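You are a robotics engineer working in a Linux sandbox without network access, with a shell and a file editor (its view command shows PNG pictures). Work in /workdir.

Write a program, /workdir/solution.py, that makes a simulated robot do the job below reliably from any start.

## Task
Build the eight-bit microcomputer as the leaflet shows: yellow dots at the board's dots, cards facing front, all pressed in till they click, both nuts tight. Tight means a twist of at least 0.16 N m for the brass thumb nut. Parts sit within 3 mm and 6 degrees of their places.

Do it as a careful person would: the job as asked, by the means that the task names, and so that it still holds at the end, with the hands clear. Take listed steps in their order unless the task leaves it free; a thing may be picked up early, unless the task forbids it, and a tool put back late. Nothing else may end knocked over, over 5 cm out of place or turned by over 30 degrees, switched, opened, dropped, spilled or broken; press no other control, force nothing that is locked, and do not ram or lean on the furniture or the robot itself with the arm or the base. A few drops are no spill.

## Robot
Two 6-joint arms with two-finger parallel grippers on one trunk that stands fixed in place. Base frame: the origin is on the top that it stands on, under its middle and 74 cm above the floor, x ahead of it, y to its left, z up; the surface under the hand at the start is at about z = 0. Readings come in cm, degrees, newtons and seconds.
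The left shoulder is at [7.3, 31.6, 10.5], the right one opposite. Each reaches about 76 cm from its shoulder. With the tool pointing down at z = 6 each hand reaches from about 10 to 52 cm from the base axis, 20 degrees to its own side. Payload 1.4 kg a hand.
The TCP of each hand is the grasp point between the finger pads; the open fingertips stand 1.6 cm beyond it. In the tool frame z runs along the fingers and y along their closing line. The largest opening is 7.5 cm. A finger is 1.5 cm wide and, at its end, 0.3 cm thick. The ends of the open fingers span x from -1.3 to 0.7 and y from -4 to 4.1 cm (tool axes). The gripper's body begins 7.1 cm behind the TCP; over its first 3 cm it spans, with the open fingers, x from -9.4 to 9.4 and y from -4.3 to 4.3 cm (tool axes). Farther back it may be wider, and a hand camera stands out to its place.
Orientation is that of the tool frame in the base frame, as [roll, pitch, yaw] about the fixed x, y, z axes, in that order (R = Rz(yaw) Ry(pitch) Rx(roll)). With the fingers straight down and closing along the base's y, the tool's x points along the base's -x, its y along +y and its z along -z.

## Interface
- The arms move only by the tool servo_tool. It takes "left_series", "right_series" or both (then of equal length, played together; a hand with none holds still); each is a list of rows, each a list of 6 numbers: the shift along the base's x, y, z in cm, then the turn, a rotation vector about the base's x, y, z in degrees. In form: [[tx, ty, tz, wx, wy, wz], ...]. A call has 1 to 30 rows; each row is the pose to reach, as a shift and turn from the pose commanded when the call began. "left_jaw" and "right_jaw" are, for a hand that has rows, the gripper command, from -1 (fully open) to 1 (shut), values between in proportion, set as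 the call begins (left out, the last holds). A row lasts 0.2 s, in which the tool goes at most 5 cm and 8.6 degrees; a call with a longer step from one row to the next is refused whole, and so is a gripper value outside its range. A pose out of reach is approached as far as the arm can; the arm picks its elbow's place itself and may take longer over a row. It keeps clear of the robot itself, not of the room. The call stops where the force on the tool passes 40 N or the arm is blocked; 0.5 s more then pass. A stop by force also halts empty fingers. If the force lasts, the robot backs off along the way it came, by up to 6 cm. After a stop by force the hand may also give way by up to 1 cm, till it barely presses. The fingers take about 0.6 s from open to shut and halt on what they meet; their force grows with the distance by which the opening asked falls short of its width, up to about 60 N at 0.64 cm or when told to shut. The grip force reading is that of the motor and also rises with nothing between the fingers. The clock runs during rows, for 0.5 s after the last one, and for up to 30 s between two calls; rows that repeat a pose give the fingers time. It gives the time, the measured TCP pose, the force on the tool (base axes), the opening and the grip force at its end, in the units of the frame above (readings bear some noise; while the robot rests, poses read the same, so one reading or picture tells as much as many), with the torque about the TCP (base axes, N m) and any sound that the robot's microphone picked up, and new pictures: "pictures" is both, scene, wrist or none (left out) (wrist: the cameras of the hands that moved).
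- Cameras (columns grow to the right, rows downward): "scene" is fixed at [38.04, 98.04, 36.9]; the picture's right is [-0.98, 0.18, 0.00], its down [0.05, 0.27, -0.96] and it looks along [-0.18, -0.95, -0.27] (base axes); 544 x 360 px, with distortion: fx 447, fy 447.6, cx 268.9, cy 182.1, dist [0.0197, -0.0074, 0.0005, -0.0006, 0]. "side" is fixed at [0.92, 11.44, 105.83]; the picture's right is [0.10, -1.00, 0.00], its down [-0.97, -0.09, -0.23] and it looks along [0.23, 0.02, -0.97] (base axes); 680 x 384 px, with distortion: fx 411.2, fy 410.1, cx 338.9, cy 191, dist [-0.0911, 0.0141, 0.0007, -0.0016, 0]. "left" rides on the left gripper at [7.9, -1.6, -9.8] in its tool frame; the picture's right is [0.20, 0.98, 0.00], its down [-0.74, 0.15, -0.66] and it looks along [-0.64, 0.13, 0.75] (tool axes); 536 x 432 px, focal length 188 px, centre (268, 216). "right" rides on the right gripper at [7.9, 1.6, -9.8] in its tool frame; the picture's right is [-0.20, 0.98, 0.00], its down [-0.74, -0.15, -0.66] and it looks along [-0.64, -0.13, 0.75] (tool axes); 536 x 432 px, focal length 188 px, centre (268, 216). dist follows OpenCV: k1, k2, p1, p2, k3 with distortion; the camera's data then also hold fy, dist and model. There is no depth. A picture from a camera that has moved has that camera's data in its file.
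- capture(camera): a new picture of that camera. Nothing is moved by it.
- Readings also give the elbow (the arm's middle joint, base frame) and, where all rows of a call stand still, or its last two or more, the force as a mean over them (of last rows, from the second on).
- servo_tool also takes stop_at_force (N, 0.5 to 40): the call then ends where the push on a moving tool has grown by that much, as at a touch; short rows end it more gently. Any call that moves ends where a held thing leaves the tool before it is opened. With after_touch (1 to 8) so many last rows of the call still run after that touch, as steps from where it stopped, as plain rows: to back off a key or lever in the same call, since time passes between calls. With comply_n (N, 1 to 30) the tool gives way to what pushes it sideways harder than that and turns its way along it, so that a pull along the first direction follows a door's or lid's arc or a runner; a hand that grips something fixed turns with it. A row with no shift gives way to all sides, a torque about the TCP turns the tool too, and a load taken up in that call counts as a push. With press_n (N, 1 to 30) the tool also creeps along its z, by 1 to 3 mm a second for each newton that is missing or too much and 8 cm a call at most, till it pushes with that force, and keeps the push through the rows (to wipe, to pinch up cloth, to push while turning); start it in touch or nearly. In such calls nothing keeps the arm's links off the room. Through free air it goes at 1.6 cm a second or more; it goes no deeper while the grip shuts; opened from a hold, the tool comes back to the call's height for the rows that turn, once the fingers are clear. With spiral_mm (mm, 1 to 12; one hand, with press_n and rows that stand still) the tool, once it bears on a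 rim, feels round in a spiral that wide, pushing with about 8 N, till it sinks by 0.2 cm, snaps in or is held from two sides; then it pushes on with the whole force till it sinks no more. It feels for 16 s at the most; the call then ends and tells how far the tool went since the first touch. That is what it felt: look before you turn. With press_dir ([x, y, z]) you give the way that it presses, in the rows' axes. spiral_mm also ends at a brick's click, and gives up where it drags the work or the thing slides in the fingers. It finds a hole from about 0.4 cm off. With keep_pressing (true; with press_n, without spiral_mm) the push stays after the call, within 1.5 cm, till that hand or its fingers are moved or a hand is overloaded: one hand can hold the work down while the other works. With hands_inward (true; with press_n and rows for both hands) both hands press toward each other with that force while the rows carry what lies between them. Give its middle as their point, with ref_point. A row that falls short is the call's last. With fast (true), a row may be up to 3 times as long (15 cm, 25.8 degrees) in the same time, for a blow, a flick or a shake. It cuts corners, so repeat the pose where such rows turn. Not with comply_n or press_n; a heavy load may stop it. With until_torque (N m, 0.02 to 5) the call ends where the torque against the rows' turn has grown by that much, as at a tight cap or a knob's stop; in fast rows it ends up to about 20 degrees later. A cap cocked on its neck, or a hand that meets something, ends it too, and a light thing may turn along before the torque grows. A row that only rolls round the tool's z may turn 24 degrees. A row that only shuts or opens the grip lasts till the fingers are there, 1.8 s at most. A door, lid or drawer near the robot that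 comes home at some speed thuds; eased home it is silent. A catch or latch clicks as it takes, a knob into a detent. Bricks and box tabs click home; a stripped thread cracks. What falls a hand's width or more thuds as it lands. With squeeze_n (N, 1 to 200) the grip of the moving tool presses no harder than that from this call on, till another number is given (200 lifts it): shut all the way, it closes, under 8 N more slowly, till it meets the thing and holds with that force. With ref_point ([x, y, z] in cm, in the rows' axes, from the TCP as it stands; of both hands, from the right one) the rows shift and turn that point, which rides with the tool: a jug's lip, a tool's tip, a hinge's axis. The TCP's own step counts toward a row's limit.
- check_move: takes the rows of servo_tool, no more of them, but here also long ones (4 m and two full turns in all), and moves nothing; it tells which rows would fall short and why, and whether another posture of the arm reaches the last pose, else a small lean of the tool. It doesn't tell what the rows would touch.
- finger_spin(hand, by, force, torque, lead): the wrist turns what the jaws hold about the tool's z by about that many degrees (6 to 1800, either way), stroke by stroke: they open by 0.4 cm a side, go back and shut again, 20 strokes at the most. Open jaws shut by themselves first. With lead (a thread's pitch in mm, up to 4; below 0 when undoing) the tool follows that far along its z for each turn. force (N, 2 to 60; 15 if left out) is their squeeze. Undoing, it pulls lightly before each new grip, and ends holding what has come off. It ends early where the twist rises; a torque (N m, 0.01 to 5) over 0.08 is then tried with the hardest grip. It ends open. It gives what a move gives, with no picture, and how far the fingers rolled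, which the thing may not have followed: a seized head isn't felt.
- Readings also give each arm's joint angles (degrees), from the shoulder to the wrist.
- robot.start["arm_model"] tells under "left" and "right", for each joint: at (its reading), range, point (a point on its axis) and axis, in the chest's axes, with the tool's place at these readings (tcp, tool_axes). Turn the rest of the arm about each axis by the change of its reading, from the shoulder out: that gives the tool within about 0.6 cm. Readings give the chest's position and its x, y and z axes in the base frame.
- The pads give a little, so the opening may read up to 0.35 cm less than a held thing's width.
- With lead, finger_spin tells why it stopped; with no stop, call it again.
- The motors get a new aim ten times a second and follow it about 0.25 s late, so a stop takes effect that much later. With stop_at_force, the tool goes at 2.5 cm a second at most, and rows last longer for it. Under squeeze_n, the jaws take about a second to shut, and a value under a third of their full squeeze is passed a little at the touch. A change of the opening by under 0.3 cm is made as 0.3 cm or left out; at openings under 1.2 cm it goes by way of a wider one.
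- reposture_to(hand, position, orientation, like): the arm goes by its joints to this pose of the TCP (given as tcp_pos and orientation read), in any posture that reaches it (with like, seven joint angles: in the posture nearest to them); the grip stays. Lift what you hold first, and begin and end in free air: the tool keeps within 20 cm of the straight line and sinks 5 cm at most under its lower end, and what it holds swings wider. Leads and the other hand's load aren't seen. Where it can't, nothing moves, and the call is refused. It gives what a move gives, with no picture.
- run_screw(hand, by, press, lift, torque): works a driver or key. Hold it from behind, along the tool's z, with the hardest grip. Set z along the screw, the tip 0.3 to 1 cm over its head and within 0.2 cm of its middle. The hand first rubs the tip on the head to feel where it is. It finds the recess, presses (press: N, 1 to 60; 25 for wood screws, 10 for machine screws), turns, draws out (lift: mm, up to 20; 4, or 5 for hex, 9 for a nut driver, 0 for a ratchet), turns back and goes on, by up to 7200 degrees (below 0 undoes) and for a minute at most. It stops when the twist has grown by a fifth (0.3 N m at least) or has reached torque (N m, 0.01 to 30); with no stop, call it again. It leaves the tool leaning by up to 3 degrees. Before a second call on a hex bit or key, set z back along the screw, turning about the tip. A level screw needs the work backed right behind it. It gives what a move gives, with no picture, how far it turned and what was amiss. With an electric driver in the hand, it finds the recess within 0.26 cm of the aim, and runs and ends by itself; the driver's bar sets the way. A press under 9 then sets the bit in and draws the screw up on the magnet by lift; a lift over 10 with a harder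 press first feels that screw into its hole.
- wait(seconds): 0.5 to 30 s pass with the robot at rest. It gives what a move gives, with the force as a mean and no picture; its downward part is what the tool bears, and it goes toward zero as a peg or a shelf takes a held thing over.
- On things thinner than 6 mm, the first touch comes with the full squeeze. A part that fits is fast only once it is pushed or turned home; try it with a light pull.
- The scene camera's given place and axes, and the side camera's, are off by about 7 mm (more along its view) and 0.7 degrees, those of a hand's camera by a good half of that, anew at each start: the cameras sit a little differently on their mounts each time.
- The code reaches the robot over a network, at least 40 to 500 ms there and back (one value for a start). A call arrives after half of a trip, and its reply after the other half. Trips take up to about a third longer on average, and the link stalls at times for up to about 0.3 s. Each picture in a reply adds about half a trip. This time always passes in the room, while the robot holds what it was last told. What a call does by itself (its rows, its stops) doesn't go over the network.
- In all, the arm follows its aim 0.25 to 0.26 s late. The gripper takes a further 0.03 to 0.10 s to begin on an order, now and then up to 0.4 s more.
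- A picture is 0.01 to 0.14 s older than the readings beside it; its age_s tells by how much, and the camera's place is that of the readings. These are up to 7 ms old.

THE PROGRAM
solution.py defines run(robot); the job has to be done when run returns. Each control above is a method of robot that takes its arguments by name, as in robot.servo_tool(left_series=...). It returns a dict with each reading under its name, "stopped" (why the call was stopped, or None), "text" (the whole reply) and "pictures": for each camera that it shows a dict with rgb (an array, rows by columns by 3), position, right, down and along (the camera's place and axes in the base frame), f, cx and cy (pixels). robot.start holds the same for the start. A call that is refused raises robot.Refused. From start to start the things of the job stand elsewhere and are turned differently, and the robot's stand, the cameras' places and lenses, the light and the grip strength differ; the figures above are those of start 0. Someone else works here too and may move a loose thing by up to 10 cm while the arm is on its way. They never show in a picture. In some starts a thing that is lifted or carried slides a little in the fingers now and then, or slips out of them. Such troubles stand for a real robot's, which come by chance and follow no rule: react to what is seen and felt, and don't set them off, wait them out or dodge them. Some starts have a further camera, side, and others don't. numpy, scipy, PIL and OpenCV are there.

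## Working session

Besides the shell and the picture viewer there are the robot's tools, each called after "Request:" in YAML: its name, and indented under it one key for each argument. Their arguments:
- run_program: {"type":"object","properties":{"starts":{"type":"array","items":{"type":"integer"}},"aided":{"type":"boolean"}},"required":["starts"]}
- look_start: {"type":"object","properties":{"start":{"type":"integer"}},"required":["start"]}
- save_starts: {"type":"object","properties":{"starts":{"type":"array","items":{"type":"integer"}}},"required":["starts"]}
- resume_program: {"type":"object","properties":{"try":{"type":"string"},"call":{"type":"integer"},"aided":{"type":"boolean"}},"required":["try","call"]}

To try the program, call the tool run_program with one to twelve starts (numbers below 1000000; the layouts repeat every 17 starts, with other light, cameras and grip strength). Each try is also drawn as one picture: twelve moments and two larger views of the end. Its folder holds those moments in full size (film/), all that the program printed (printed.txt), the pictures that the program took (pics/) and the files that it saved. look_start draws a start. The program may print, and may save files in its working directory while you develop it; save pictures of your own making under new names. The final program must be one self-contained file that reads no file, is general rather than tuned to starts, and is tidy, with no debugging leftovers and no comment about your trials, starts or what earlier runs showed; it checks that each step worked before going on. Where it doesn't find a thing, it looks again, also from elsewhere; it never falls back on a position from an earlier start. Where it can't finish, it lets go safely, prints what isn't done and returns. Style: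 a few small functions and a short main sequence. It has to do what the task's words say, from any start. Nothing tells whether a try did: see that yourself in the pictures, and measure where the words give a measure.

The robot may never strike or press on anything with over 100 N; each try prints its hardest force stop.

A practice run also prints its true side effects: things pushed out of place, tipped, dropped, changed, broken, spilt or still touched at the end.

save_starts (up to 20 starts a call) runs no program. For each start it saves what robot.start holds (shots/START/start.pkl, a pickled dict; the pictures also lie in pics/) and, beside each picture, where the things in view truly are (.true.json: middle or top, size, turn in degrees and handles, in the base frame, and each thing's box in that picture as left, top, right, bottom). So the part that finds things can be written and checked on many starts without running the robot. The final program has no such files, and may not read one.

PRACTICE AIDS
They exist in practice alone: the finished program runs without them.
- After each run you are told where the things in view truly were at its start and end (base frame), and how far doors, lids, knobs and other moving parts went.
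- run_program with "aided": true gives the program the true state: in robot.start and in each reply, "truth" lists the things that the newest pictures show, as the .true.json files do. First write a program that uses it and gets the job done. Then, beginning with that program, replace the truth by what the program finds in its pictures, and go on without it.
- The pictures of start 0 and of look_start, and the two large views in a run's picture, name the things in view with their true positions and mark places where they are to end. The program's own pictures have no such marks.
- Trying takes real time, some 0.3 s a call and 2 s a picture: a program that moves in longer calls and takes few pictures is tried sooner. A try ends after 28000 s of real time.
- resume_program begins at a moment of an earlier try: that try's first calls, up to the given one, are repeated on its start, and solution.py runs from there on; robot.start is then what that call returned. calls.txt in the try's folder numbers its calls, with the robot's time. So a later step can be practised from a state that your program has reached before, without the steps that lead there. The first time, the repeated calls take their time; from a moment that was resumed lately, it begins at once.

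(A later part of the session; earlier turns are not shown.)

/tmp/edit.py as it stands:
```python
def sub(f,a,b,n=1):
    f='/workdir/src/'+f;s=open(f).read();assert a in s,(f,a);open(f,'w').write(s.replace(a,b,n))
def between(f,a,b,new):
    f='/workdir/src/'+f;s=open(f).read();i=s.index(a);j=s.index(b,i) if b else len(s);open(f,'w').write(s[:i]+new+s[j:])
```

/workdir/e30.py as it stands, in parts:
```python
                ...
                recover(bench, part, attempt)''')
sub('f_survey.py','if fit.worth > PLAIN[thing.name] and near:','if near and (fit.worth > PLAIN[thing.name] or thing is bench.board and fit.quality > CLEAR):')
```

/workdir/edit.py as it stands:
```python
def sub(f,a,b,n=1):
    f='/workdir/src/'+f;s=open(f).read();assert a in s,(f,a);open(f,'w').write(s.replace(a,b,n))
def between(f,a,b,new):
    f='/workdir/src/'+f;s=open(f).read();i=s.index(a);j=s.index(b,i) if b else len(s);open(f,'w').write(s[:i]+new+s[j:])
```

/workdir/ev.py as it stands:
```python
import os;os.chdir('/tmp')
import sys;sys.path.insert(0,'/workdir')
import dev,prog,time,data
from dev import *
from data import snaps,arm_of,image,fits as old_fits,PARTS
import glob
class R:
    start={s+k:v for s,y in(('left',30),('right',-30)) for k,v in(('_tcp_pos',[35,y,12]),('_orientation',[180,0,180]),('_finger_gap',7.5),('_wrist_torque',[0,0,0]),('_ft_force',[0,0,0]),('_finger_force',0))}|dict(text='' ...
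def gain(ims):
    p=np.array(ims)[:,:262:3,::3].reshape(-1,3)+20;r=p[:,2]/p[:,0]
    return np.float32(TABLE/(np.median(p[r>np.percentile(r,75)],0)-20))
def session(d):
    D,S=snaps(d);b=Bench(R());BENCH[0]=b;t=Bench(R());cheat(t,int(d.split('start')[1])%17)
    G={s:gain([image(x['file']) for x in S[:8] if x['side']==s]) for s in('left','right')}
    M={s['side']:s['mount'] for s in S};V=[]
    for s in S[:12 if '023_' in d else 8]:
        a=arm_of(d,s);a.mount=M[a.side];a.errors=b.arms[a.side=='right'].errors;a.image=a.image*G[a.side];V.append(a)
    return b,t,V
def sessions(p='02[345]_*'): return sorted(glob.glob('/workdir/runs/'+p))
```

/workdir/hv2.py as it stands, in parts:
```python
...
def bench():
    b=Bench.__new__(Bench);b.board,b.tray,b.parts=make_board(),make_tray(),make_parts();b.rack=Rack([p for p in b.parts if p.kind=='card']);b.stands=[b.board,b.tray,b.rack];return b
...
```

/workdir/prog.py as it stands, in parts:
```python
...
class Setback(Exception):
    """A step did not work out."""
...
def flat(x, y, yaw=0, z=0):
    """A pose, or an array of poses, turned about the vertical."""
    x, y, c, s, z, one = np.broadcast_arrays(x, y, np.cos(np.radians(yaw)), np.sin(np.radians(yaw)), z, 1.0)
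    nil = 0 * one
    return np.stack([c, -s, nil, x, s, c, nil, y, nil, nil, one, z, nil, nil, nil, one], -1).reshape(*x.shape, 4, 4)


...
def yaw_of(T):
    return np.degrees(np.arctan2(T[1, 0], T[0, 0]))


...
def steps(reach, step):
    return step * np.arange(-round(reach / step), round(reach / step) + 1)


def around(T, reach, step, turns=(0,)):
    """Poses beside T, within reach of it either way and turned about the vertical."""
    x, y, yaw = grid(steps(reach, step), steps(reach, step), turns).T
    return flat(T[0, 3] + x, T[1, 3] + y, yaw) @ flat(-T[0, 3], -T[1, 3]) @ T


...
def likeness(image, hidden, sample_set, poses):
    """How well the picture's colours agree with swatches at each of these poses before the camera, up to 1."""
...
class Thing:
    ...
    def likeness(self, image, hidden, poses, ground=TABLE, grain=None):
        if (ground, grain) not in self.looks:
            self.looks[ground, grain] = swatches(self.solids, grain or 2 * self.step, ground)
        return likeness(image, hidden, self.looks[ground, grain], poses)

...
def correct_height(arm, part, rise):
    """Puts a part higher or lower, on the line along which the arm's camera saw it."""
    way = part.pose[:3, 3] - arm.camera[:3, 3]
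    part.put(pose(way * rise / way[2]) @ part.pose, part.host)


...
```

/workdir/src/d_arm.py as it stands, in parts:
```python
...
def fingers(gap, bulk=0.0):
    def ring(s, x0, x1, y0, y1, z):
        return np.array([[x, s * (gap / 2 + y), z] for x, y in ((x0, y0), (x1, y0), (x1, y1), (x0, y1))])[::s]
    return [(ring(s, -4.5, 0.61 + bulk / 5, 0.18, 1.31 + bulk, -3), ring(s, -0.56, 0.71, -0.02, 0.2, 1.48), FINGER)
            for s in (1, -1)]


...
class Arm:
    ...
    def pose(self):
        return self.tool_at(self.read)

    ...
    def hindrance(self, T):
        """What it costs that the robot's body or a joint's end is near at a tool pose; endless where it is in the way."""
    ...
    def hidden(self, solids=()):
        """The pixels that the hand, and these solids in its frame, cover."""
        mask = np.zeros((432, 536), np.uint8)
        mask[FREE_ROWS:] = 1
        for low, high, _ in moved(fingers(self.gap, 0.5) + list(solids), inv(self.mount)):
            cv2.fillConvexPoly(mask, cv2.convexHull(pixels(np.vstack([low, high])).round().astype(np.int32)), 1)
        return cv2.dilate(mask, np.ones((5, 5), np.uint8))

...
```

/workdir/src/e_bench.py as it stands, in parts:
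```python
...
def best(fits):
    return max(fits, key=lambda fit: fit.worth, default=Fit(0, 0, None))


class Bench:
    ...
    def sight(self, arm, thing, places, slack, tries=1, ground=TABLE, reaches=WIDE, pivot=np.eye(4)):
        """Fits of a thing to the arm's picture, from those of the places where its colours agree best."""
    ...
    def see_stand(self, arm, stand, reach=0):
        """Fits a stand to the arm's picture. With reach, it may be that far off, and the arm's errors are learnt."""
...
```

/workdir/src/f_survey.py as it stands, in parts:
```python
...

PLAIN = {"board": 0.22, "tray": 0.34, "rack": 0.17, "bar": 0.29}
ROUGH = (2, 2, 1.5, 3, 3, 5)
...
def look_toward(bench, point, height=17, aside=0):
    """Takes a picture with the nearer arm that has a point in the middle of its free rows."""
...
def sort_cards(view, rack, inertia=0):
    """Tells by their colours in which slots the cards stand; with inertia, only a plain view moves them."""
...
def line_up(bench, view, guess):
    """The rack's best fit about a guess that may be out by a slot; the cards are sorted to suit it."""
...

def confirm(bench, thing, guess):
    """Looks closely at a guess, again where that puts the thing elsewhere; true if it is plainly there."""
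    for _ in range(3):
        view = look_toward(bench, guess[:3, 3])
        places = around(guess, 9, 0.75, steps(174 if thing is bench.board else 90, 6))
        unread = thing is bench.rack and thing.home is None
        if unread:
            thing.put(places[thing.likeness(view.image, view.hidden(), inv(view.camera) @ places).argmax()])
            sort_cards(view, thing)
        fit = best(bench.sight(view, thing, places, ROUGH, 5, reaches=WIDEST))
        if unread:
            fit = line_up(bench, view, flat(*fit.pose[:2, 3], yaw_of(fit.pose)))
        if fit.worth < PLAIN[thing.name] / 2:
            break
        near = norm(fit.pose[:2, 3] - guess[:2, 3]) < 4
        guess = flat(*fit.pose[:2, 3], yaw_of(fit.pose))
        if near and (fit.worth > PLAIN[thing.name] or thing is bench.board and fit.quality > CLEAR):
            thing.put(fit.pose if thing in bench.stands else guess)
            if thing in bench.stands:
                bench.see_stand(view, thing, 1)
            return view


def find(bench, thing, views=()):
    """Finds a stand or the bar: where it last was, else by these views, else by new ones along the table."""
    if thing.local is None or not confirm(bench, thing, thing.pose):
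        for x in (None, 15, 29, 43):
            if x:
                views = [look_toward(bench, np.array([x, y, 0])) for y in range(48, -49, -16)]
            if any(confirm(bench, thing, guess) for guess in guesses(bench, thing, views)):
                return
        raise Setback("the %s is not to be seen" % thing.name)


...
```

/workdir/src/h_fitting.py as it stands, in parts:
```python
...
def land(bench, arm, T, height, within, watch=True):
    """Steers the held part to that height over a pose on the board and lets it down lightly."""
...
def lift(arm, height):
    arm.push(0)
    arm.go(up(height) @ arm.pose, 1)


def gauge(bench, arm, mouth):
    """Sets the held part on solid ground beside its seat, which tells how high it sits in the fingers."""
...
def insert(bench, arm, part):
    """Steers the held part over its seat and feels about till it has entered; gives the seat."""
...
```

```bash
cd /workdir; cat src/h_fitting.py; cat dev.py
```

```text
# ---------------------------------------------------------------- fitting

# Where a part is tried in turn, in units of its play: along the way it may slide in the pads, and along their closing line.
FEELING = [(0, 0), (0, 0), (1, 0), (-1, 0), (0, 1), (0, -1), (2, 0), (-2, 0), (1, 1), (-1, -1), (1, -1), (-1, 1), (3, 0), (-3, 0)]


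def look_at_board(bench, arm, reach=0, watch=True):
    arm.snap()
    if not bench.see_stand(arm, bench.board, reach) and not bench.see_stand(arm, bench.board, 3):
        raise Setback("the board is not where it was")
    if arm.held and watch:
        bench.see_held(arm)


def offset_from(bench, part, T):
    """Where a part is from a pose on the board."""
    return (inv(bench.board.pose) @ part.pose)[:3, 3] - T[:3, 3]


def land(bench, arm, T, height, within, watch=True):
    """Steers the held part to that height over a pose on the board and lets it down lightly."""
    part = arm.held
    arm.go(bench.board.pose @ up(height + 0.7) @ T @ inv(part.local), 1)
    look_at_board(bench, arm, 0, watch)
    for _ in range(4):
        arm.settle(bench.board.pose @ up(height) @ T @ inv(part.local), part.local[:3, 3], within / 2)
        look_at_board(bench, arm, 0, watch)
        if norm(offset_from(bench, part, T)[:2]) < within:
            break
    arm.lower(offset_from(bench, part, T)[2] + 0.6)
    arm.push(part.nudge, part.local[:3, 3])
    look_at_board(bench, arm, 0, watch)
    return offset_from(bench, part, T)


def lift(arm, height):
    arm.push(0)
    arm.go(up(height) @ arm.pose, 1)


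def gauge(bench, arm, mouth):
    """Sets the held part on solid ground beside its seat, which tells how high it sits in the fingers."""
    part = arm.held
    rests = [pose(np.multiply(part.rest, [side, -np.sign(mouth[1, 3]), 1])) @ mouth for side in (1, -1)]
    rest = min(rests, key=lambda T: arm.hindrance(bench.board.pose @ T @ inv(part.local)))
    arm.go(bench.board.pose @ up(1.3 - part.rest[2]) @ rest @ inv(part.local), 1)
    error = land(bench, arm, rest, 0.6, 0.2)[2]
    if abs(error) > 0.85:
        raise Setback("the %s sits badly in the fingers" % part.name)
    correct_height(arm, part, -error)
    lift(arm, 1 - part.rest[2])


def insert(bench, arm, part):
    """Steers the held part over its seat and feels about till it has entered; gives the seat."""
    seat = part.seat @ easiest(bench, arm, part, bench.board.pose @ part.seat, part.depth + 1.5)
    mouth, gauged = up(part.depth) @ seat, None
    hover(bench, arm, bench.board.pose @ mouth @ inv(part.local), 2.5)
    look_at_board(bench, arm, 3)
    for _ in range(8):
        if gauged is None:
            gauge(bench, arm, mouth)
            gauged = part.local
        aside = (mouth @ part.pads())[:3, :2] @ FEELING[part.landings % len(FEELING)] * part.play
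        part.landings += 1
        miss = land(bench, arm, pose(aside) @ mouth, 0.3, 0.09, watch=part.kind != "bar")  # its holes blend with the studs
        slid = max(norm((part.local - gauged)[:3, 3]) - 0.1, 0)
        if part.fast or (miss[2] < -part.entry - slid * (slid > 0.1) and norm(miss[:2]) < 0.45):
            return seat
        gauged = None if slid > 0.1 else gauged
        lift(arm, 0.8 - min(miss[2], 0))
    raise Setback("the %s does not enter" % part.name)


def press_home(arm, part, point, most):
    """Presses harder and harder till it clicks, or the arm feels that much."""
    for force in range(10, most + 8, 3):
        arm.push(force, point)
        if part.fast or arm.force > most:
            break
    arm.push(0)


def press_top(bench, arm, part):
    """Presses on the middle of a part that stands in its seat, with the lower corners of the fingertips."""
    corner = min(([x, 0, FINGERTIP[2]] for x in (-0.56, 0.71)), key=lambda point: apply(arm.pose, point)[2])
    arm.jaws(np.clip(part.width / 2 - 0.4, 0, 1.2))
    for _ in range(3):
        look_at_board(bench, arm)
        above = apply(bench.board.pose @ part.seat, [0, 0, part.top + part.depth + 0.45])
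        T = pose(above - apply(arm.pose, corner)) @ arm.pose
        if norm(T[:3, 3] - arm.pose[:3, 3]) < 0.15:
            break
        arm.settle(T, corner, 0.08)
    arm.lower(1.2)
    press_home(arm, part, corner, 29)
    arm.go(up(1.5) @ arm.pose, 1)
    if not part.fast:
        raise Setback("the %s did not click" % part.name)


def start_thread(arm, part):
    """Turns a nut that rests on its stud, pressing lightly, so that it stays on when the fingers open."""
    axis, path = pose(part.pose[:3, 3]), []
    for T in axis @ flat(0, 0, -np.arange(0, 151, 15)) @ inv(axis) @ arm.pose:
        if room(arm.solve(T)) < 3 or arm.hindrance(T) == np.inf:
            break
        path.append(arm.solve(T))
    part.fast, part.turned = True, 15 * len(path)
    arm.follow(path, press=4)


def strokes(bench, part):
    """The arm, and the tool poses in the board's frame, for the longest clockwise stroke on a nut."""
    options = []
    for arm in bench.arms:
        for tilt in range(-35, 36, 5):
            tools = np.array([part.seat @ hold(0.5, -yaw, tilt) for yaw in range(0, 720, TURN)])
            free = room(joints_for(arm.side, bench.board.pose @ up(0.5) @ tools) - arm.errors[:6]) > 5
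            for run in np.split(np.arange(len(free)), np.flatnonzero(~free)):
                if len(run) > 6:
                    options.append((min(len(run), 38) * 0.9 ** (abs(tilt) / 5 + 5 * part.failed[arm]), arm, tools[run[1:38]]))
    for limit in (1, np.inf):
        for _, arm, tools in sorted(options, key=lambda option: -option[0]):
            if all(hindrance(bench, arm, part, bench.board.pose @ T) < limit for T in [*tools[::6], tools[-1]]):
                return arm, tools
    raise Setback("no arm can turn the %s" % part.name)


def stroke(bench, arm, part, tools):
    """Grips a nut, turns it through the tool poses or till it resists, and opens; true if it resisted."""
    arm.settle(bench.board.pose @ tools[0], FINGERTIP, 0.1)
    look_at_board(bench, arm)
    path = np.array([arm.solve(bench.board.pose @ T) for T in tools])
    arm.follow(path[:1])
    arm.jaws(0, 50)
    part.fast = abs(arm.gap - part.width) < 0.3
    if not part.fast:
        raise Setback("the %s is not on its stud" % part.name)
    with suppress(Slip):
        arm.follow(path[1:], press=4, until_torque=0.25)
        for q in path[norm(path - arm.read, axis=1).argmin() + 1:]:
            if arm.twist < TIGHT:
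                arm.follow([q])
    twist, reached = arm.twist, norm(path - arm.read, axis=1).argmin()
    part.turned += TURN * reached
    arm.push(0)
    arm.jaws(5)
    arm.follow(path[reached::-1])
    return twist >= TIGHT


def tighten(bench, part):
    """Runs a nut down its thread, till two grips in a row feel well over the twist that is asked."""
    arm, tools = strokes(bench, part)
    part.chosen, tight = [arm], 0
    hover(bench, arm, bench.board.pose @ tools[0], 2)
    arm.jaws(5)
    look_at_board(bench, arm, 3)
    for _ in range(2 * THREAD // (TURN * len(tools)) + 5):
        tight = (tight + 1) * stroke(bench, arm, part, tools) * (part.turned > THREAD)
        if tight == 2:
            return arm.go(up(1.8) @ arm.pose, 1)
    raise Setback("the %s does not get tight" % part.name)


def place(bench, arm, part):
    """Puts the held part into its seat and presses it home: through the grip, then from above."""
    seat = insert(bench, arm, part)
    if part.kind == "bar":
        arm.lower(offset_from(bench, part, seat)[2] + 0.4)
        arm.push(part.nudge, part.local[:3, 3])
        if offset_from(bench, part, seat)[2] > 0.35:
            raise Setback("the bar does not go down")
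    if part.kind == "nut":
        start_thread(arm, part)
    if part.clicks and not part.fast:
        press_home(arm, part, part.local[:3, 3], 15 if part.kind == "chip" else 25)
    let_go(bench, arm, bench.board)
    part.local = seat
    if part.clicks and not part.fast:
        press_top(bench, arm, part)


def fit(bench, part):
    if not part.fast and part.host not in bench.arms:
        fetch(bench, part)
    if not part.fast:
        place(bench, part.host, part)
    part.host, part.local = bench.board, part.seat
    if part.kind == "nut":
        tighten(bench, part)
    part.done = True


# ---------------------------------------------------------------- the job

def back_off(bench, arm):
    """Frees a hand and lifts it; a part that has slipped from its fingers lies somewhere below."""
    if arm.held and (arm.held.fast or arm.gap < arm.held.width - 0.4):
        arm.held.put(arm.held.pose)
        arm.held = None
    with suppress(OutOfReach):
        if not arm.held and arm.gap < 6:
            arm.jaws(arm.gap + 1.2)
        if arm.lowest() < 14:
            arm.follow(bench.rise(arm, arm.read, arm.lowest() + 3.5), 1)
    arm.resync()


def by_seat(bench, part):
    """Looks whether a part that was last known near its seat lies in it or close by."""
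    last = part.host, part.local
    if norm((part.pose - bench.board.pose @ part.seat)[:2, 3]) < 5:
        view = look_toward(bench, (bench.board.pose @ part.seat)[:3, 3], 17)
        bench.see_stand(view, bench.board, 3)
        part.host, part.local = bench.board, up(0.5 * part.depth) @ part.seat
        seen = bench.see_part(view, part, 1.5, 0.5 * part.depth)
        if part.kind == "nut":
            seen = part.fast = seen and norm((part.local - part.seat)[:2, 3]) < 0.5
        if part.kind == "card":
            part.local = up(0.5 * part.depth) @ part.seat
        if seen:
            return True
    part.host, part.local = last
    return False


def locate(bench, part):
    """Finds a part again that is not where it was thought to be."""
    if part.kind != "chip" and part.host is not bench.rack and by_seat(bench, part):
        return
    if part.kind == "bar":
        part.put(flat(*part.pose[:2, 3], yaw_of(part.pose)))
        find(bench, part)
    elif part.kind == "card":
        if part.host is None:
            part.host, part.local = part.source
        find(bench, part.host)
    else:
        nearby = part.pose[:3, 3] * [1, 1, 0] + [[0, 0, 0], *grid([-6, 6], [-6, 6], [0])]
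        find_loose(bench, [part], [*nearby, *apply(bench.tray.pose, OVER_TRAY[:2])])


def recover(bench, part, attempt):
    """After a setback, finds out again where things are, and has the part ready for a new try."""
    for arm in bench.arms:
        back_off(bench, arm)
    part.failed.update(part.chosen)
    if part.fast:
        part.host, part.local = bench.board, part.seat
        find(bench, bench.board)
    elif part.host in bench.arms:
        find(bench, bench.board)
        if part.source[0] is not bench.board and (part.kind != "card" or attempt == 4):
            set_down(bench, part.host, *part.source)
    else:
        locate(bench, part)


def persist(bench, part):
    """Fits a part, with a few new tries where something goes wrong."""
    for arm in bench.arms:
        arm.work = part
    for attempt in range(10):
        try:
            if attempt:
                recover(bench, part, attempt)
            return fit(bench, part)
        except Setback as setback:
            last = setback
    raise last


def withdraw(bench):
    """Puts back what is still held and takes both hands clear."""
    for arm in bench.arms:
        back_off(bench, arm)
        if arm.held:
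            set_down(bench, arm, *arm.held.source)
    bench.make_way()


def run(robot):
    bench = Bench(robot)
    try:
        survey(bench)
        for part in bench.parts:
            persist(bench, part)
    except (Setback, robot.Refused) as setback:
        print("Stopped: %s. Not fitted: %s." % (setback, ", ".join(part.name for part in bench.parts if not part.done)))
    try:
        withdraw(bench)
    except (Setback, robot.Refused) as setback:
        print("The hands are not parked: %s." % setback)
import sys,pickle,time,os,traceback,zlib
sys.path.insert(0,'/workdir')
import prog
from prog import *
np.set_printoptions(precision=2,suppress=True,linewidth=200)
LOG=open('log.txt','w');ROBOT=[None];N=[0];LAST={};T0=time.time()
def now(): return getattr(ROBOT[0],'_n',1)-1+N[0]
def say(*a): print('[%s]'%now(),*[str(x).replace('np.float64','') for x in a],file=LOG,flush=True)
def wrap(cls,name):
    def deco(f):
        old=getattr(cls,name)
        setattr(cls,name,lambda *a,**k:f(old,*a,**k));return f
    return deco
@wrap(Arm,'note')
def _(old,s,o):
    old(s,o);ROBOT[0]=s.robot;s.F=np.array(o[s.side+'_ft_force']);s.M=np.array(o[s.side+'_wrist_torque']);s.t=o['time'];s.ff=o[s.side+'_finger_force']
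    extra=[l for l in o['text'].split('\n') if not any(l.startswith(x) for x in('time','left_','right_','chest','left joints','right joints','truth','stops so','stopped'))]
    if (extra or o['stopped']) and o is not s.robot.start: say('  !!',o['stopped'],extra)
Arm.__getstate__=lambda s:{k:v for k,v in s.__dict__.items() if k not in('robot','image')}
Arm.__copy__=lambda s:(lambda c:(c.__dict__.update(s.__dict__),c)[1])(Arm.__new__(Arm))
@wrap(Arm,'snap')
def _(old,s):
    robot=s.robot;got=[]
    class Spy:
        def capture(_,**k): got.append(robot.capture(**k));return got[0]
    s.robot=Spy();old(s);s.robot=robot;s.n=now();s.truth=got[0].get('truth')
    LAST.setdefault('snaps',[]).append(dict(n=s.n,side=s.side,read=s.read,gap=s.gap,mount=s.mount,gain=s.gain,errors=s.errors.copy(),truth=s.truth,held=s.held and (s.held.name,s.held.local)))
def draw(image,hidden,model,T,z=2,crop=(0,0,536,262)):
    im=cv2.resize(np.ascontiguousarray(image.astype(np.uint8)[...,::-1]),None,fx=z,fy=z,interpolation=cv2.INTER_CUBIC)
    pts,out,step=model.edges(T,hidden)
    if len(pts):
        uv,n,w=nearest_edges(image,T,pts,out,step,1);r=((uv-pixels(apply(T,pts)))*n).sum(1);w=w/(1+(r/.45)**2)**2
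        for p,k in zip((pixels(apply(T,pts))+.5)*z-.5,w): cv2.circle(im,tuple(int(round(a*16)) for a in p),10,(255,255,0) if k>.3 else (0,0,255),-1,cv2.LINE_AA,4)
    return im[crop[1]*z:crop[3]*z,crop[0]*z:crop[2]*z][::-1,::-1]
@wrap(prog,'track')
def _(old,image,hidden,model,start,*a):
    T,q=old(image,hidden,model,start,*a);LAST['track']=(image,hidden,model,T);LAST['q']=q;return T,q
def dump(tag,z=2,crop=(0,0,536,262)):
    cv2.imwrite('%04d_%s.jpg'%(now(),tag.replace(' ','_')),draw(*LAST['track'],z=z,crop=crop),[1,88])
def _keep(arm,thing): LAST.setdefault('fits',[]).append(dict(n=arm.n,side=arm.side,name=thing.name,T=LAST['track'][3],q=LAST['q'],on={p.name:p.local for p in BENCH[0].parts if p.host is thing},host=getattr(thing.host,'name',None) or getattr(thing.host,'side',None)))
BENCH=[None]
@wrap(Arm,'settle')
def _(old,s,T,point,*a,**k):
    n=now();r=old(s,T,point,*a,**k);say('   settle',now()-n,apply(s.pose,point)-apply(T,point),split(inv(T)@s.pose)[3:],'bias',s.bias);return r
@wrap(Arm,'push')
def _(old,s,F,*a):
    P=s.pose;r=old(s,F,*a)
    if F: say('   push',F,s.F,apply(s.pose,FINGERTIP)-apply(P,FINGERTIP))
@wrap(Arm,'jaws')
def _(old,s,gap,*a):
    old(s,gap,*a)
    if gap==0: say('   grip',s.gap,s.ff)
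@wrap(Arm,'follow')
def _(old,s,path,*a,**k):
    old(s,path,*a,**k)
    if k or (len(path)==1 and s.gap<2.5 and not s.held): say('   turn',s.twist,s.aim-s.read,s.gap)
@wrap(prog,'plan')
def _(old,b,part):
    t=time.time();r=old(b,part);g=r[1];say(' plan',part.name,r[0].side,'tilt %.0f'%np.degrees(np.arccos(-g[2,2])),r[0].solve(part.pose@g),None if r[2] is None else split(r[2]),'%.1fs'%(time.time()-t));return r
@wrap(prog,'strokes')
def _(old,b,part):
    r=old(b,part);say(' strokes',r[0].side,len(r[1])*6,'tilt %.0f'%np.degrees(np.arccos(-r[1][0][2,2])));return r
@wrap(prog,'stroke')
def _(old,b,arm,part,tools):
    r=old(b,arm,part,tools);say('  stroke',r,part.turned);return r
@wrap(prog,'start_thread')
def _(old,arm,part):
    P=arm.pose;old(arm,part);say('  started',part.turned,arm.F,arm.twist,'dz %.2f'%(apply(arm.pose,FINGERTIP)-apply(P,FINGERTIP))[2])
@wrap(prog,'opening')
def _(old,b,part,T):
    r=old(b,part,T);say('   opening +%.1f'%(r-part.width));return r
for name in('insert','press_top','tighten','set_down','grip','gauge','swivel','recover','locate','withdraw'):
    wrap(prog,name)(lambda old,*a,name=name:(say(' '+name),old(*a))[1])
@wrap(prog,'fit')
def _(old,b,part):
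    BENCH[0]=b;save(b);say('FIT',part.name,'real %.0f cpu %.0f'%(time.time()-T0,time.process_time()))
    try: return old(b,part)
    except Setback as e: say('SETBACK',e);raise
@wrap(prog,'recover')
def _(old,b,part,*a):
    try: return old(b,part,*a)
    except Setback as e: say('SETBACK in recover',e);raise
@wrap(prog,'best')
def _(old,fits):
    r=old(fits);LAST['best']=r;return r
def note_fit(arm,thing,kind):
    f=LAST['best']
    LAST.setdefault('fits',[]).append(dict(n=arm.n,side=arm.side,name=thing.name,kind=kind,T=inv(arm.camera)@thing.pose,q=f.quality,w=f.worth,on={p.name:p.local for p in BENCH[0].parts if p.host is thing},host=getattr(thing.host,'name',None) or getattr(thing.host,'side',None)))
@wrap(Bench,'see_stand')
def _(old,b,arm,stand,reach=0):
    BENCH[0]=b;P=stand.pose;r=old(b,arm,stand,reach);f=LAST['best'];note_fit(arm,stand,'stand')
    say('    see',stand.name,'' if r else 'NOT','w %.2f q %.2f'%f[:2],reach or '',split(inv(P)@stand.pose));return r
@wrap(Bench,'see_part')
def _(old,b,arm,part,*a):
    P=part.pose;r=old(b,arm,part,*a);f=LAST['best'];note_fit(arm,part,'part')
    say('    see',part.name,'' if r else 'NOT','w %.2f q %.2f'%f[:2],split(inv(P)@part.pose)[[0,1,2,5]]);return r
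@wrap(Bench,'see_held')
def _(old,b,arm):
    part=arm.held;P=part.pose;old(b,arm);f=LAST['best'];note_fit(arm,part,'held')
    tr=true_rel(getattr(arm,'truth',None),part);e=split(inv(b.board.pose@part.seat)@part.pose)
    say('    held','w %.2f q %.2f'%f[:2],'moved %.2f'%norm((part.pose-P)[:3,3]),'rel',e[[0,1,2,5]],'true',tr)
@wrap(prog,'land')
def _(old,b,arm,T,*a,**k):
    r=old(b,arm,T,*a,**k);say('  landed',(T-arm.held.seat)[:3,3],'miss',r,'true',true_rel(getattr(arm,'truth',None),arm.held));return r
@wrap(prog,'correct_height')
def _(old,arm,part,rise): say('  height %.2f'%rise);old(arm,part,rise)
@wrap(Arm,'hindrance')
def _(old,s,T):
    robot=s.robot;got=[]
    class Spy:
        def check_move(_,**k): got.append(robot.check_move(**k));return got[0]
    s.robot=Spy();r=old(s,T);s.robot=robot
    if r or 'short' in got[0]['text']: say('   hindrance',s.side,s.solve(T),r,got[0]['text'][:200])
    return r
@wrap(prog,'by_seat')
def _(old,b,part):
    r=old(b,part);say('  by_seat',r,split(inv(b.board.pose@part.seat)@part.pose));return r
@wrap(prog,'line_up')
def _(old,b,view,guess):
    r=old(b,view,guess);say('  line_up %.2f/%.2f'%r[:2],split(inv(guess)@r.pose),[round(c.local[1,3]/4.2) for c in b.rack.cards]);return r
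@wrap(Arm,'listen')
def _(old,s,o):
    old(s,o)
    if 'heard' in o['text'] and s.side+'_tcp_pos' not in o: say('  !! heard in capture',o['text'][-60:])
@wrap(Bench,'sight')
def _(old,b,arm,thing,places,slack,tries=1,*a,**k):
    r=old(b,arm,thing,places,slack,tries,*a,**k)
    if tries==5: say('  confirm',thing.name,['%.2f/%.2f'%f[:2] for f in r],split(max(r,key=lambda f:f.worth).pose) if r else '')
    return r
@wrap(Arm,'calibrate')
def _(old,s,views): old(s,views);say('mount',s.side,split(s.mount@inv(MOUNTS[s.side])),'gain',s.gain)
@wrap(prog,'facing')
def _(old,view,card):
    r=old(view,card)
    if r: say('    facing',card.name,'%.2f'%r)
    return r
@wrap(prog,'find_loose')
def _(old,b,parts,points):
    old(b,parts,points)
    for p in parts: say('  found',p.name,getattr(p.host,'name',None),split(p.local)[[0,1,2,5]])
@wrap(prog,'survey')
def _(old,b):
    BENCH[0]=b;old(b);say('SURVEYED',[split(t.pose)[[0,1,5]] for t in b.stands+[b.parts[12]]],[round(c.local[1,3],1) for c in b.rack.cards])
def save(b,name='state'): open('%s_%d.pkl'%(name,now()),'wb').write(zlib.compress(pickle.dumps(b)))
def finish():
    pickle.dump({k:LAST.get(k) for k in('snaps','fits')},open('data.pkl','wb'));say('END real %.0f cpu %.0f'%(time.time()-T0,time.process_time()))
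def load(f):
    b=pickle.loads(zlib.decompress(open('/workdir/runs/'+f,'rb').read()))
    for k,a in enumerate(b.arms): a.errors=b.state[10*k:10*k+10]
    return b
def resume(robot,f):
    b=load(f);N[0]=int(f[:-4].split('_')[-1])
    for a in b.arms: a.robot=robot;a.note(robot.start)
    return b
LAY=pickle.load(open('/workdir/layouts.pkl','rb'))
def layout(robot):
    B=[t for t in robot.start['truth'] if 'main' in t['name']][0]
    return min(range(17),key=lambda k:norm(np.array([t for t in LAY[k] if 'main' in t['name']][0]['centre'])-B['centre']))
def cheat(b,lay):
    L=LAY[lay]
    g=lambda n:[flat(*t['centre'][:2],t['yaw'],t['foot_top_z'][0]) for t in L if n in t['name']]
    b.board.put(g('main')[0]);b.tray.put(g('processor')[0]@flat(3.09,-4.77,0,-.4));b.rack.put(g('red c')[0]@flat(0,.12,0,-.8))
    src=[g('processor')[0],*g('memory'),g('window')[0],g('timer')[0],g('clock')[0],g('relay')[0]]+[g(c[0].split()[0]+' c')[0]@pose([0,.12,0],[2.3,0,0]) for c in CARDS]+g('bar')+g('nut')
    for p,T in zip(b.parts,src): p.put(T,dict(chip=b.tray,nut=b.tray,card=b.rack,bar=None)[p.kind])
def true_rel(truth,part):
    B=[t for t in truth or [] if 'main' in t['name']]
    if not B: return None
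    S=flat(*B[0]['centre'][:2],B[0]['yaw'])@part.seat
    w=part.name.split();key=w[0]+' c' if part.kind=='card' else w[-2] if w[-1]=='chip' else w[-1]
    C=[t for t in truth if key in t['name']]
    if not C: return None
    c=min(C,key=lambda t:norm(t['centre'][:2]-S[:2,3]))
    return np.r_[apply(inv(S),[*c['centre'][:2],c['foot_top_z'][0]]),(c['yaw']-B[0]['yaw']+180)%360-180,c['tilt']]
```

```bash
cd /workdir; cat t23.py; cat stub.py; cat smoke.py; for d in runs/034_*; do echo $d; grep -E "stroke (True|False|0|1)" $d/log.txt | awk '{printf "%s:%s ", $3,$4}'; echo; done
```

```text
from ev import *
from data import *
d='/workdir/runs/034_start150'
D,S=snaps(d);last={s['side']:s for s in S};S={s['n']:s for s in S}
for n in (8,38,56,72):
    s=S[n];b=Bench(R());cheat(b,14);bar=b.parts[12];T0=bar.pose;bar.local=None
    a=b.arms[0];a.read=s['read'];a.gap=s['gap'];a.errors[:]=S[38]['errors'];a.mount=last['left']['mount'];raw=image(s['file']);a.image=raw*last['left']['gain']
    places=around(T0,3,.3,steps(6,2));sc=bar.likeness(a.image,a.hidden(),inv(a.camera)@places)
    f=best(b.sight(a,bar,places,ROUGH,8,reaches=WIDEST));print(n,'near: like %.2f'%sc.max(),'%.2f %.2f'%f[:2],split(f.pose))
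    uv=pixels(apply(inv(a.camera)@f.pose,grid([0],steps(6,3),[1])));print(sample(raw,uv[None])[0].round().tolist(),tones(sample(a.image,uv[None]))[0].round(2).tolist())
    places=around(flat(12,14),9,.75,steps(90,6));sc=bar.likeness(a.image,a.hidden(),inv(a.camera)@places);k=sc.argmax();print('   best anywhere %.2f'%sc[k],split(places[k]))
print(tones(SILVER),tones(TABLE))
import sys; sys.path.insert(0,'/workdir')
from dev import *
def run(robot):
  try: prog.run(robot)
  except Exception: say(traceback.format_exc());print('crash')
  finally: finish()
# kinematic fake robot: catches Python errors in the main flow. usage: smoke.py LAYOUT [p_fail]
import os,sys;os.makedirs('/tmp/smoke',exist_ok=True);os.chdir('/tmp/smoke');sys.path.insert(0,'/workdir')
import dev,prog,random,glob
from dev import *
from PIL import Image
lay=int(sys.argv[1]);PF=float(sys.argv[2]) if len(sys.argv)>2 else 0
class Fake:
    class Refused(Exception): pass
    def __init__(s):
        s.q={k:PARKED[k].copy() for k in PARKED};s.cmd={k:chain(k,s.q[k])[-1] for k in s.q};s.gap=dict(left=7.5,right=7.5);s._n=1;s.tw=0;s.start=s.reply()
    def reply(s,text='',stopped=None):
        o=dict(text=text,stopped=stopped,time=0);s._n+=1
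        for k in s.q:
            T=chain(k,s.q[k])[-1];o|={k+'_tcp_pos':T[:3,3],k+'_orientation':Rotation.from_matrix(T[:3,:3]).as_euler('xyz',True),k+'_finger_gap':s.gap[k],k+'_ft_force':[0,0,0],k+'_wrist_torque':[0,0,s.tw],k+'_finger_force':0}
        return o
    def check_move(s,**k): return s.reply()
    def reposture_to(s,hand,**k): s.cmd[hand]=chain(hand,s.q[hand])[-1];return s.reply()
    def capture(s,camera): return s.reply()|dict(pictures={camera:dict(rgb=np.array(Image.open('/workdir/start0/pics/000_%s.png'%camera).convert('RGB')))})
    def servo_tool(s,**k):
        side='left' if 'left_series' in k else 'right';rows=np.array(k[side+'_series']);b=BENCH[0];arm=b.arms[side=='right'];p=arm.work;text=''
        assert len(rows)<=30
        d=np.diff(np.vstack([np.zeros(6),rows]),axis=0);assert norm(d[:,:3],axis=1).max()<5
        T=pose(turn=rows[-1,3:])@s.cmd[side];T[:3,3]=s.cmd[side][:3,3]+rows[-1,:3];s.cmd[side]=T
        e=joints_for(side,T)-DROOP;st=[f.name for f in traceback.extract_stack()];s.q[side]=q=s.q[side] if 'push' in st else np.clip(s.q[side],e-FRICTION,e+FRICTION)
        P=arm.tool_at(q);low=0
        if arm.held:
            rel=(inv(b.board.pose@p.seat)@P@p.local)[:3,3]
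            if 'gauge' in st: low=p.depth+p.rest[2]-rel[2]
            elif 'insert' in st or 'place' in st: low=(0 if p.kind=='bar' else p.depth-.3)-rel[2]
            elif 'set_down' in st: low=(.8 if p.kind=='card' else 0)-(P@p.local)[2,3]
        elif 'feel_ground' in st: low=p.pose[2,3]-apply(P,FINGERTIP)[2]
        if low>0: s.q[side]=arm.solve(up(low)@P)
        if 'press_home' in st and random.random()<.2: text='heard: click'
        if side+'_jaw' in k: s.gap[side]=3.75*(1-k[side+'_jaw']) or p.width
        s.tw=.5*('stroke' in st and p.turned>2100)
        if p and random.random()<PF: return s.reply('',random.choice(['stopped by force','held thing left the tool']))
        return s.reply(text)
real=prog.survey
def survey(b):
    BENCH[0]=b
    try: real(b) if len(sys.argv)>3 else [prog.look_around(b,a) for a in b.arms]
    except Setback as e: print('survey',e)
    cheat(b,lay);b.rack.home=b.rack.pose
prog.survey=survey
Bench.see_stand=Bench.see_part=lambda *a:True;Bench.see_held=lambda *a:None;prog.sort_cards=lambda *a:None;dev.save=lambda b:None
if len(sys.argv)<4:
    prog.confirm=lambda b,t,g:prog.look_toward(b,g[:3,3])
    def loose(b,parts,points):
        for p in parts:
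            prog.look_toward(b,points[0],12)
            if p.host is None and p.source: p.host,p.local=p.source
    prog.find_loose=loose
r=Fake();prog.run(r);print('calls',r._n,[p.name for p in BENCH[0].parts if not p.done]);os.system('grep SETBACK log.txt | cut -d" " -f3- | sort | uniq -c')
runs/034_start138
False:261 False:477 False:693 False:909 False:1125 False:1341 False:1557 False:1773 False:1989 False:2205 True:2223 True:2223 False:351 False:567 False:783 False:999 False:1215 False:1431 False:1647 False:1863 False:2079 True:2271 True:2283 
runs/034_start139
False:276 False:492 True:528 False:744 False:960 False:1176 False:1386 False:1602 False:1818 False:2034 True:2076 True:2262 False:351 False:567 False:783 False:999 False:1215 False:1431 False:1647 False:1863 False:2079 True:2217 True:2223 
runs/034_start141
False:351 False:567 False:783 False:999 False:1215 False:1431 False:1647 False:1863 False:2079 True:2223 True:2229 False:240 False:390 False:540 False:690 False:840 False:990 False:1140 False:1290 False:1440 False:1590 False:1740 False:1890 False:2040 True:2142 True:2154 
runs/034_start142
True:81 False:297 False:507 False:723 False:933 False:1149 False:1365 False:1581 False:1797 False:2013 False:2223 True:2223 True:2229 False:276 False:492 False:708 False:924 False:1140 False:1356 False:1572 False:1788 False:2004 False:2220 True:2244 True:2244 
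runs/034_start143
False:366 False:582 False:798 False:1014 False:1230 False:1446 False:1662 False:1878 False:2094 True:2226 True:2244 False:366 False:582 False:798 False:1014 False:1230 False:1446 False:1662 False:1878 False:2094 True:2226 True:2244 
runs/034_start144
False:381 False:597 False:813 False:1029 False:1245 False:1461 False:1677 False:1893 False:2109 True:2229 True:2235 False:291 False:507 False:723 False:939 False:1155 False:1371 False:1587 False:1803 False:2019 True:2229 True:2229 
runs/034_start145
False:228 False:366 False:504 False:642 False:780 False:918 False:1056 False:1194 False:1332 False:1470 False:1608 False:1746 False:1884 False:2022 False:2160 True:2220 True:2238 False:366 False:582 False:798 False:1008 False:1218 False:1434 False:1650 False:1866 False:2082 True:2220 True:2220 
runs/034_start146
False:276 False:492 False:708 False:924 False:1140 False:1356 False:1572 False:1788 False:2004 False:2214 True:2232 True:2238 False:381 False:597 False:813 False:1029 False:1245 False:1461 False:1677 False:1893 False:2109 True:2229 True:2235 
runs/034_start148
False:117 False:219 False:321 False:423 False:525 False:627 False:729 False:831 False:933 False:1035 False:1137 False:1239 False:1341 False:1443 False:1545 False:1647 False:1749 False:1851 False:1953 False:2055 False:2157 True:2253 True:2265 False:291 False:507 False:723 False:933 False:1149 False:1365 False:1581 False:1797 False:2013 False:2223 True:2229 True:2241 
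runs/034_start149
False:195 False:315 False:435 False:555 False:675 False:795 False:915 False:1035 False:1155 False:1275 False:1395 False:1515 False:1635 False:1755 False:1875 False:1995 False:2115 True:2229 True:2241 True:2253 False:276 False:492 False:708 False:924 False:1140 False:1356 False:1572 False:1788 False:2004 False:2220 True:2232 True:2250 
runs/034_start150

runs/034_start152
```

```bash
cd /workdir; cat > e38.py <<'EOF'
from edit import *
# 1 bar
sub('f_survey.py','''PLAIN = {"board": 0.22, "tray": 0.34, "rack": 0.17, "bar": 0.29}''','''# A thing is plainly there if its fit has that worth or, where a glare spoils its colours, that quality.
PLAIN = {"board": (0.22, CLEAR), "tray": (0.34, 1), "rack": (0.17, 1), "bar": (0.29, 0.5)}''')
between('f_survey.py','def confirm(','def find(bench, thing','''def confirm(bench, thing, guess):
    """Looks closely at a guess, again where that puts the thing elsewhere; true if it is plainly there."""
    worth, quality = PLAIN[thing.name]
    for _ in range(3):
        view = look_toward(bench, guess[:3, 3])
        places = around(guess, 9, 0.75, steps(174 if thing is bench.board else 90, 6))
        unread = thing is bench.rack and thing.home is None
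        if unread:
            thing.put(places[thing.likeness(view.image, view.hidden(), inv(view.camera) @ places).argmax()])
            sort_cards(view, thing)
        fit = best(bench.sight(view, thing, places, ROUGH, 5, reaches=WIDEST)
                   + bench.sight(view, thing, around(guess, 2.25, 0.75, steps(12, 6)), ROUGH, 3, reaches=WIDEST))
        if unread:
            fit = line_up(bench, view, flat(*fit.pose[:2, 3], yaw_of(fit.pose)))
        if fit.worth < worth / 2:
            break
        near = norm(fit.pose[:2, 3] - guess[:2, 3]) < 4
        guess = flat(*fit.pose[:2, 3], yaw_of(fit.pose))
        if near and (fit.worth > worth or fit.quality > quality):
            thing.put(fit.pose if thing in bench.stands else guess)
            if thing in bench.stands:
                bench.see_stand(view, thing, 1)
            return True
    return False


''')
# 2 card
between('h_fitting.py','def gauge(','def insert(','''def gauge(bench, arm, mouth, sides):
    """Sets the held part on solid ground beside its seat, which tells how high it sits in the fingers.

    A card set on both ends of its slot tells how it leans, too.
    """
    part, errors = arm.held, {}
    rests = {side: pose(np.multiply(part.rest, [side, -np.sign(mouth[1, 3]), 1])) @ mouth for side in (1, -1)}
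    for side in sorted(rests, key=lambda side: arm.hindrance(bench.board.pose @ rests[side] @ inv(part.local)))[:sides]:
        arm.go(bench.board.pose @ up(1.3 - part.rest[2]) @ rests[side] @ inv(part.local), 1)
        errors[side] = land(bench, arm, rests[side], 0.6, 0.2)[2]
        if abs(errors[side]) > 0.4 + 0.45 * sides:
            raise Setback("the %s sits badly in the fingers" % part.name)
        lift(arm, 1 - part.rest[2])
    error = np.mean(list(errors.values()))
    if sides == 2:
        lean = pose([0, 0, 5.5], [0, np.degrees((errors[1] - errors[-1]) / 4.7), 0])
        part.local = part.local @ lean @ up(-5.5 - error)
    else:
        correct_height(arm, part, -error)


''')
EOF
python e38.py; grep -n "confirm(" src/*.py; grep -n -B3 -A40 "FIT black card" runs/034_start152/log.txt | cut -c1-170 | head -90
```

```text
src/f_survey.py:99:def confirm(bench, thing, guess):
src/f_survey.py:127:    if thing.local is None or not confirm(bench, thing, thing.pose):
src/f_survey.py:131:            if any(confirm(bench, thing, guess) for guess in guesses(bench, thing, views)):
586-[743]   !! None ['heard: snap']
587-[743]    push 19 [ 1.4 -3.2 19.1] [-0.05 -0.02 -0.49]
588-[745]    opening +1.2
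589:[747] FIT black card real 1422 cpu 148
590-[749]  plan black card left tilt 5 [  4.17  -5.03 122.79  60.14  92.45 -81.09] None 0.3s
591-[751]    opening +2.8
592-[753]     see rack  w 0.46 q 0.48 3 [-0.05  0.08  0.12  1.62 -1.95  0.12]
593-[754]  grip
594-[756]     see rack  w 0.37 q 0.37  [-0.01  0.03  0.03  0.11 -0.12  0.04]
595-[757]    settle 1 [ 0.05  0.15 -0.04] [-0.44  0.09  0.01] bias [ 0.02  0.23 -0.21  0.52  0.04 -0.  ]
596-[762]    settle 5 [ 0.07 -0.    0.01] [-0.07 -0.23  0.05] bias [-0.09 -0.48  0.19  0.16  0.03 -0.26]
597-[763]     see rack  w 0.36 q 0.39  [ 0.02  0.03  0.01  0.03 -0.03 -0.13]
598-[765]    grip 0.7 52.3
599-[766]  insert
600-[770]     see board  w 0.19 q 0.35 3 [ 0.07 -0.05  0.22  0.09 -0.66 -0.17]
601-[770]     held w 0.19 q 0.35 moved 0.00 rel [-0.3  -0.1   3.1  -0.18] true [-0.12 -0.13  3.2   0.    2.  ]
602-[770]  gauge
603-[775]     see board  w 0.21 q 0.36  [-0.11 -0.01 -0.07  0.39  0.05 -0.03]
604-[775]     held w 0.21 q 0.36 moved 0.00 rel [ 1.16 -0.08  2.18 -0.12] true [ 1.18 -0.05  2.3  -1.    2.  ]
605-[777]    settle 2 [-0.03  0.06 -0.09] [-0.19 -0.02 -0.04] bias [-0.04 -0.46  0.99 -0.47 -0.24  0.03]
606-[778]     see board  w 0.21 q 0.38  [ 0.22  0.08  0.07 -0.24 -0.07  0.29]
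607-[778]     held w 0.21 q 0.38 moved 0.00 rel [ 0.92 -0.01  1.22 -0.27] true [ 0.97  0.02  1.4  -1.    2.  ]
608-[779]    settle 1 [-0.02  0.01 -0.05] [-0.25  0.01 -0.01] bias [-0.04 -0.46  0.99 -0.47 -0.24  0.03]
609-[780]     see board  w 0.21 q 0.38  [-0.03 -0.    0.    0.06  0.09  0.01]
610-[780]     held w 0.21 q 0.38 moved 0.00 rel [ 1.2   0.01  1.34 -0.02] true [1.27 0.06 1.5  0.   2.  ]
611-[782]    push 10 [-0.2 -1.5 11.6] [-0.28  0.04 -0.23]
612-[783]     see board  w 0.21 q 0.37  [-0.33 -0.02 -0.26  0.27  0.53 -0.16]
613-[783]     held w 0.21 q 0.37 moved 0.00 rel [ 1.18  0.12  0.57 -0.12] true [ 1.25  0.16  0.7  -1.    2.  ]
614-[783]   landed [1.2 0.  0.8] miss [-0.02  0.12 -0.23] true [ 1.25  0.16  0.7  -1.    2.  ]
615-[783]   height 0.23
616-[787]     see board  w 0.19 q 0.38  [ 0.09 -0.07  0.22 -0.1  -0.47 -0.17]
617-[787]     held w 0.19 q 0.38 moved 0.00 rel [-0.12 -0.18  1.5   0.  ] true [-0.11 -0.23  1.4   0.    2.  ]
618-[791]    settle 4 [-0.02  0.03 -0.05] [-0.    0.04  0.02] bias [ 0.02 -0.35  0.14  0.18  0.01  0.01]
619-[792]     see board  w 0.18 q 0.36  [ 0.28  0.11  0.03  0.09 -0.15  0.31]
620-[792]     held w 0.18 q 0.36 moved 0.00 rel [-0.32 -0.04  1.05 -0.33] true [-0.43 -0.07  0.5  -1.    4.  ]
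621-[801]    settle 9 [-0.01  0.01 -0.06] [ 0.03 -0.01 -0.18] bias [-0.09 -0.18  0.07  0.23 -0.1  -0.2 ]
622-[802]     see board  w 0.18 q 0.37  [-0.02  0.03 -0.    0.04 -0.1  -0.01]
623-[802]     held w 0.18 q 0.37 moved 0.00 rel [ 0.01 -0.02  1.06  0.19] true [-0.13 -0.03  0.5   0.    4.  ]
624-[804]    push 10 [-0.5 -1.8 13.4] [-0.31  0.03 -0.13]
625-[805]     see board  w 0.19 q 0.36  [-0.36 -0.08 -0.25 -0.03  0.66 -0.18]
626-[805]     held w 0.19 q 0.36 moved 0.00 rel [ 0.16 -0.    0.65  0.09] true [ 0.06 -0.    0.1   0.    3.  ]
627-[805]   landed [0.  0.  0.8] miss [ 0.16 -0.   -0.15] true [ 0.06 -0.    0.1   0.    3.  ]
628-[806]    push 10 [ 0.2  0.  13. ] [-0.08 -0.02  0.01]
629-[807]    push 13 [ 0.1 -1.7 15.9] [-0.02  0.03 -0.04]
--
653-[845]     see board  w 0.29 q 0.42 3 [ 0.04  0.34 -0.09  0.74 -0.02 -0.94]
654-[845]     see black card  w 0.38 q 0.36 [ 0.16  0.77  0.04 -3.42]
655-[845]   by_seat True [ 0.   0.   0.4 -0.  -0.   0. ]
656:[845] FIT black card real 1598 cpu 157
657-[847]  plan black card right tilt 5 [ 55.41  -9.04 120.38  65.72  94.85  67.3 ] None 0.9s
658-[849]    opening +1.6
659-[851]     see board  w 0.25 q 0.36 3 [-0.01 -0.03  0.   -0.37 -0.17 -0.06]
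660-[852]  grip
661-[853]    turn -0.06 [ 0.2  -1.03  1.01 -0.96  0.58 -0.75] 2.44
662-[854]     see board  w 0.22 q 0.35  [-0.14  0.08  0.03  0.17 -0.03  0.33]
663-[855]    settle 1 [ 0.04  0.19 -0.02] [ 0.31 -0.05  0.16] bias [0. 0. 0. 0. 0. 0.]
664-[858] SETBACK something is in the right arm's way
665-[858]  recover
666-[863]  locate
667-[866]     see board  w 0.28 q 0.41 3 [ 0.04 -0.03 -0.04  0.24  0.47 -0.02]
668-[866]     see black card  w 0.48 q 0.36 [-0.11 -0.36  0.1  -0.1 ]
669-[866]   by_seat True [-0.  -0.   0.4 -0.  -0.  -0. ]
670:[866] FIT black card real 1623 cpu 161
671-[868]  plan black card right tilt 5 [ 69.27 -12.57 123.05  69.99  85.42 -98.97] None 1.0s
672-[870]    opening +1.6
673-[872]     see board  w 0.19 q 0.35 3 [-0.03  0.1  -0.02 -0.01  0.29  0.1 ]
674-[873]  grip
675-[874]    turn 0.04 [-0.42 -0.96  1.13 -1.06 -0.71  0.72] 2.38
676-[875]     see board  w 0.19 q 0.34  [ 0.16 -0.02  0.03  0.08 -0.06 -0.41]
677-[877]    settle 2 [-0.08  0.04 -0.01] [-0.06  0.05 -0.05] bias [ 0.02 -0.63  0.55  0.05 -0.06 -0.13]
678-[878]    settle 1 [-0.04 -0.06  0.02] [-0.16  0.04 -0.04] bias [ 0.02 -0.63  0.55  0.05 -0.06 -0.13]
679-[879]     see board  w 0.16 q 0.31  [-0.18  0.05 -0.04 -0.14 -0.06  0.42]
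680-[881]    settle 2 [ 0.02  0.01 -0.06] [-0.23  0.36  0.17] bias [-0.05 -0.66  0.47 -0.11  0.22 -0.04]
681-[882]     see board  w 0.18 q 0.31  [ 0.    0.    0.    0.08  0.06 -0.02]
682-[884]    grip 0.0 39.9
683-[884] SETBACK the fingers missed the black card
684-[884]  recover
685-[889]  locate
686-[892]     see board  w 0.29 q 0.40 3 [ 0.27 -0.27  0.01 -0.18 -0.51 -0.52]
687-[892]     see black card  w 0.47 q 0.39 [-0.11 -0.36  0.11 -0.23]
688-[892]   by_seat True [-0.  -0.   0.4 -0.  -0.  -0. ]
689:[892] FIT black card real 1651 cpu 165
690-[894]  plan black card right tilt 10 [ 45.6   -0.65 115.93  70.31  82.27  57.39] None 0.8s
691-[896]    opening +1.6
692-[898]     see board  w 0.23 q 0.39 3 [-0.35 -0.03 -0.02 -0.46  0.05  0.31]
693-[899]  grip
694-[900]    turn 0.04 [ 0.29 -0.91  0.84 -0.8   0.5   0.55] 2.41
695-[901]     see board  w 0.20 q 0.38  [-0.02  0.18  0.04  0.25 -0.21  0.26]
696-[902]    settle 1 [ 0.11  0.19 -0.05] [0.12 0.07 0.14] bias [0. 0. 0. 0. 0. 0.]
697-[904]    settle 2 [0.07 0.01 0.09] [-0.05 -0.05  0.04] bias [-0.1  -0.42  0.17  0.16 -0.1  -0.13]
```

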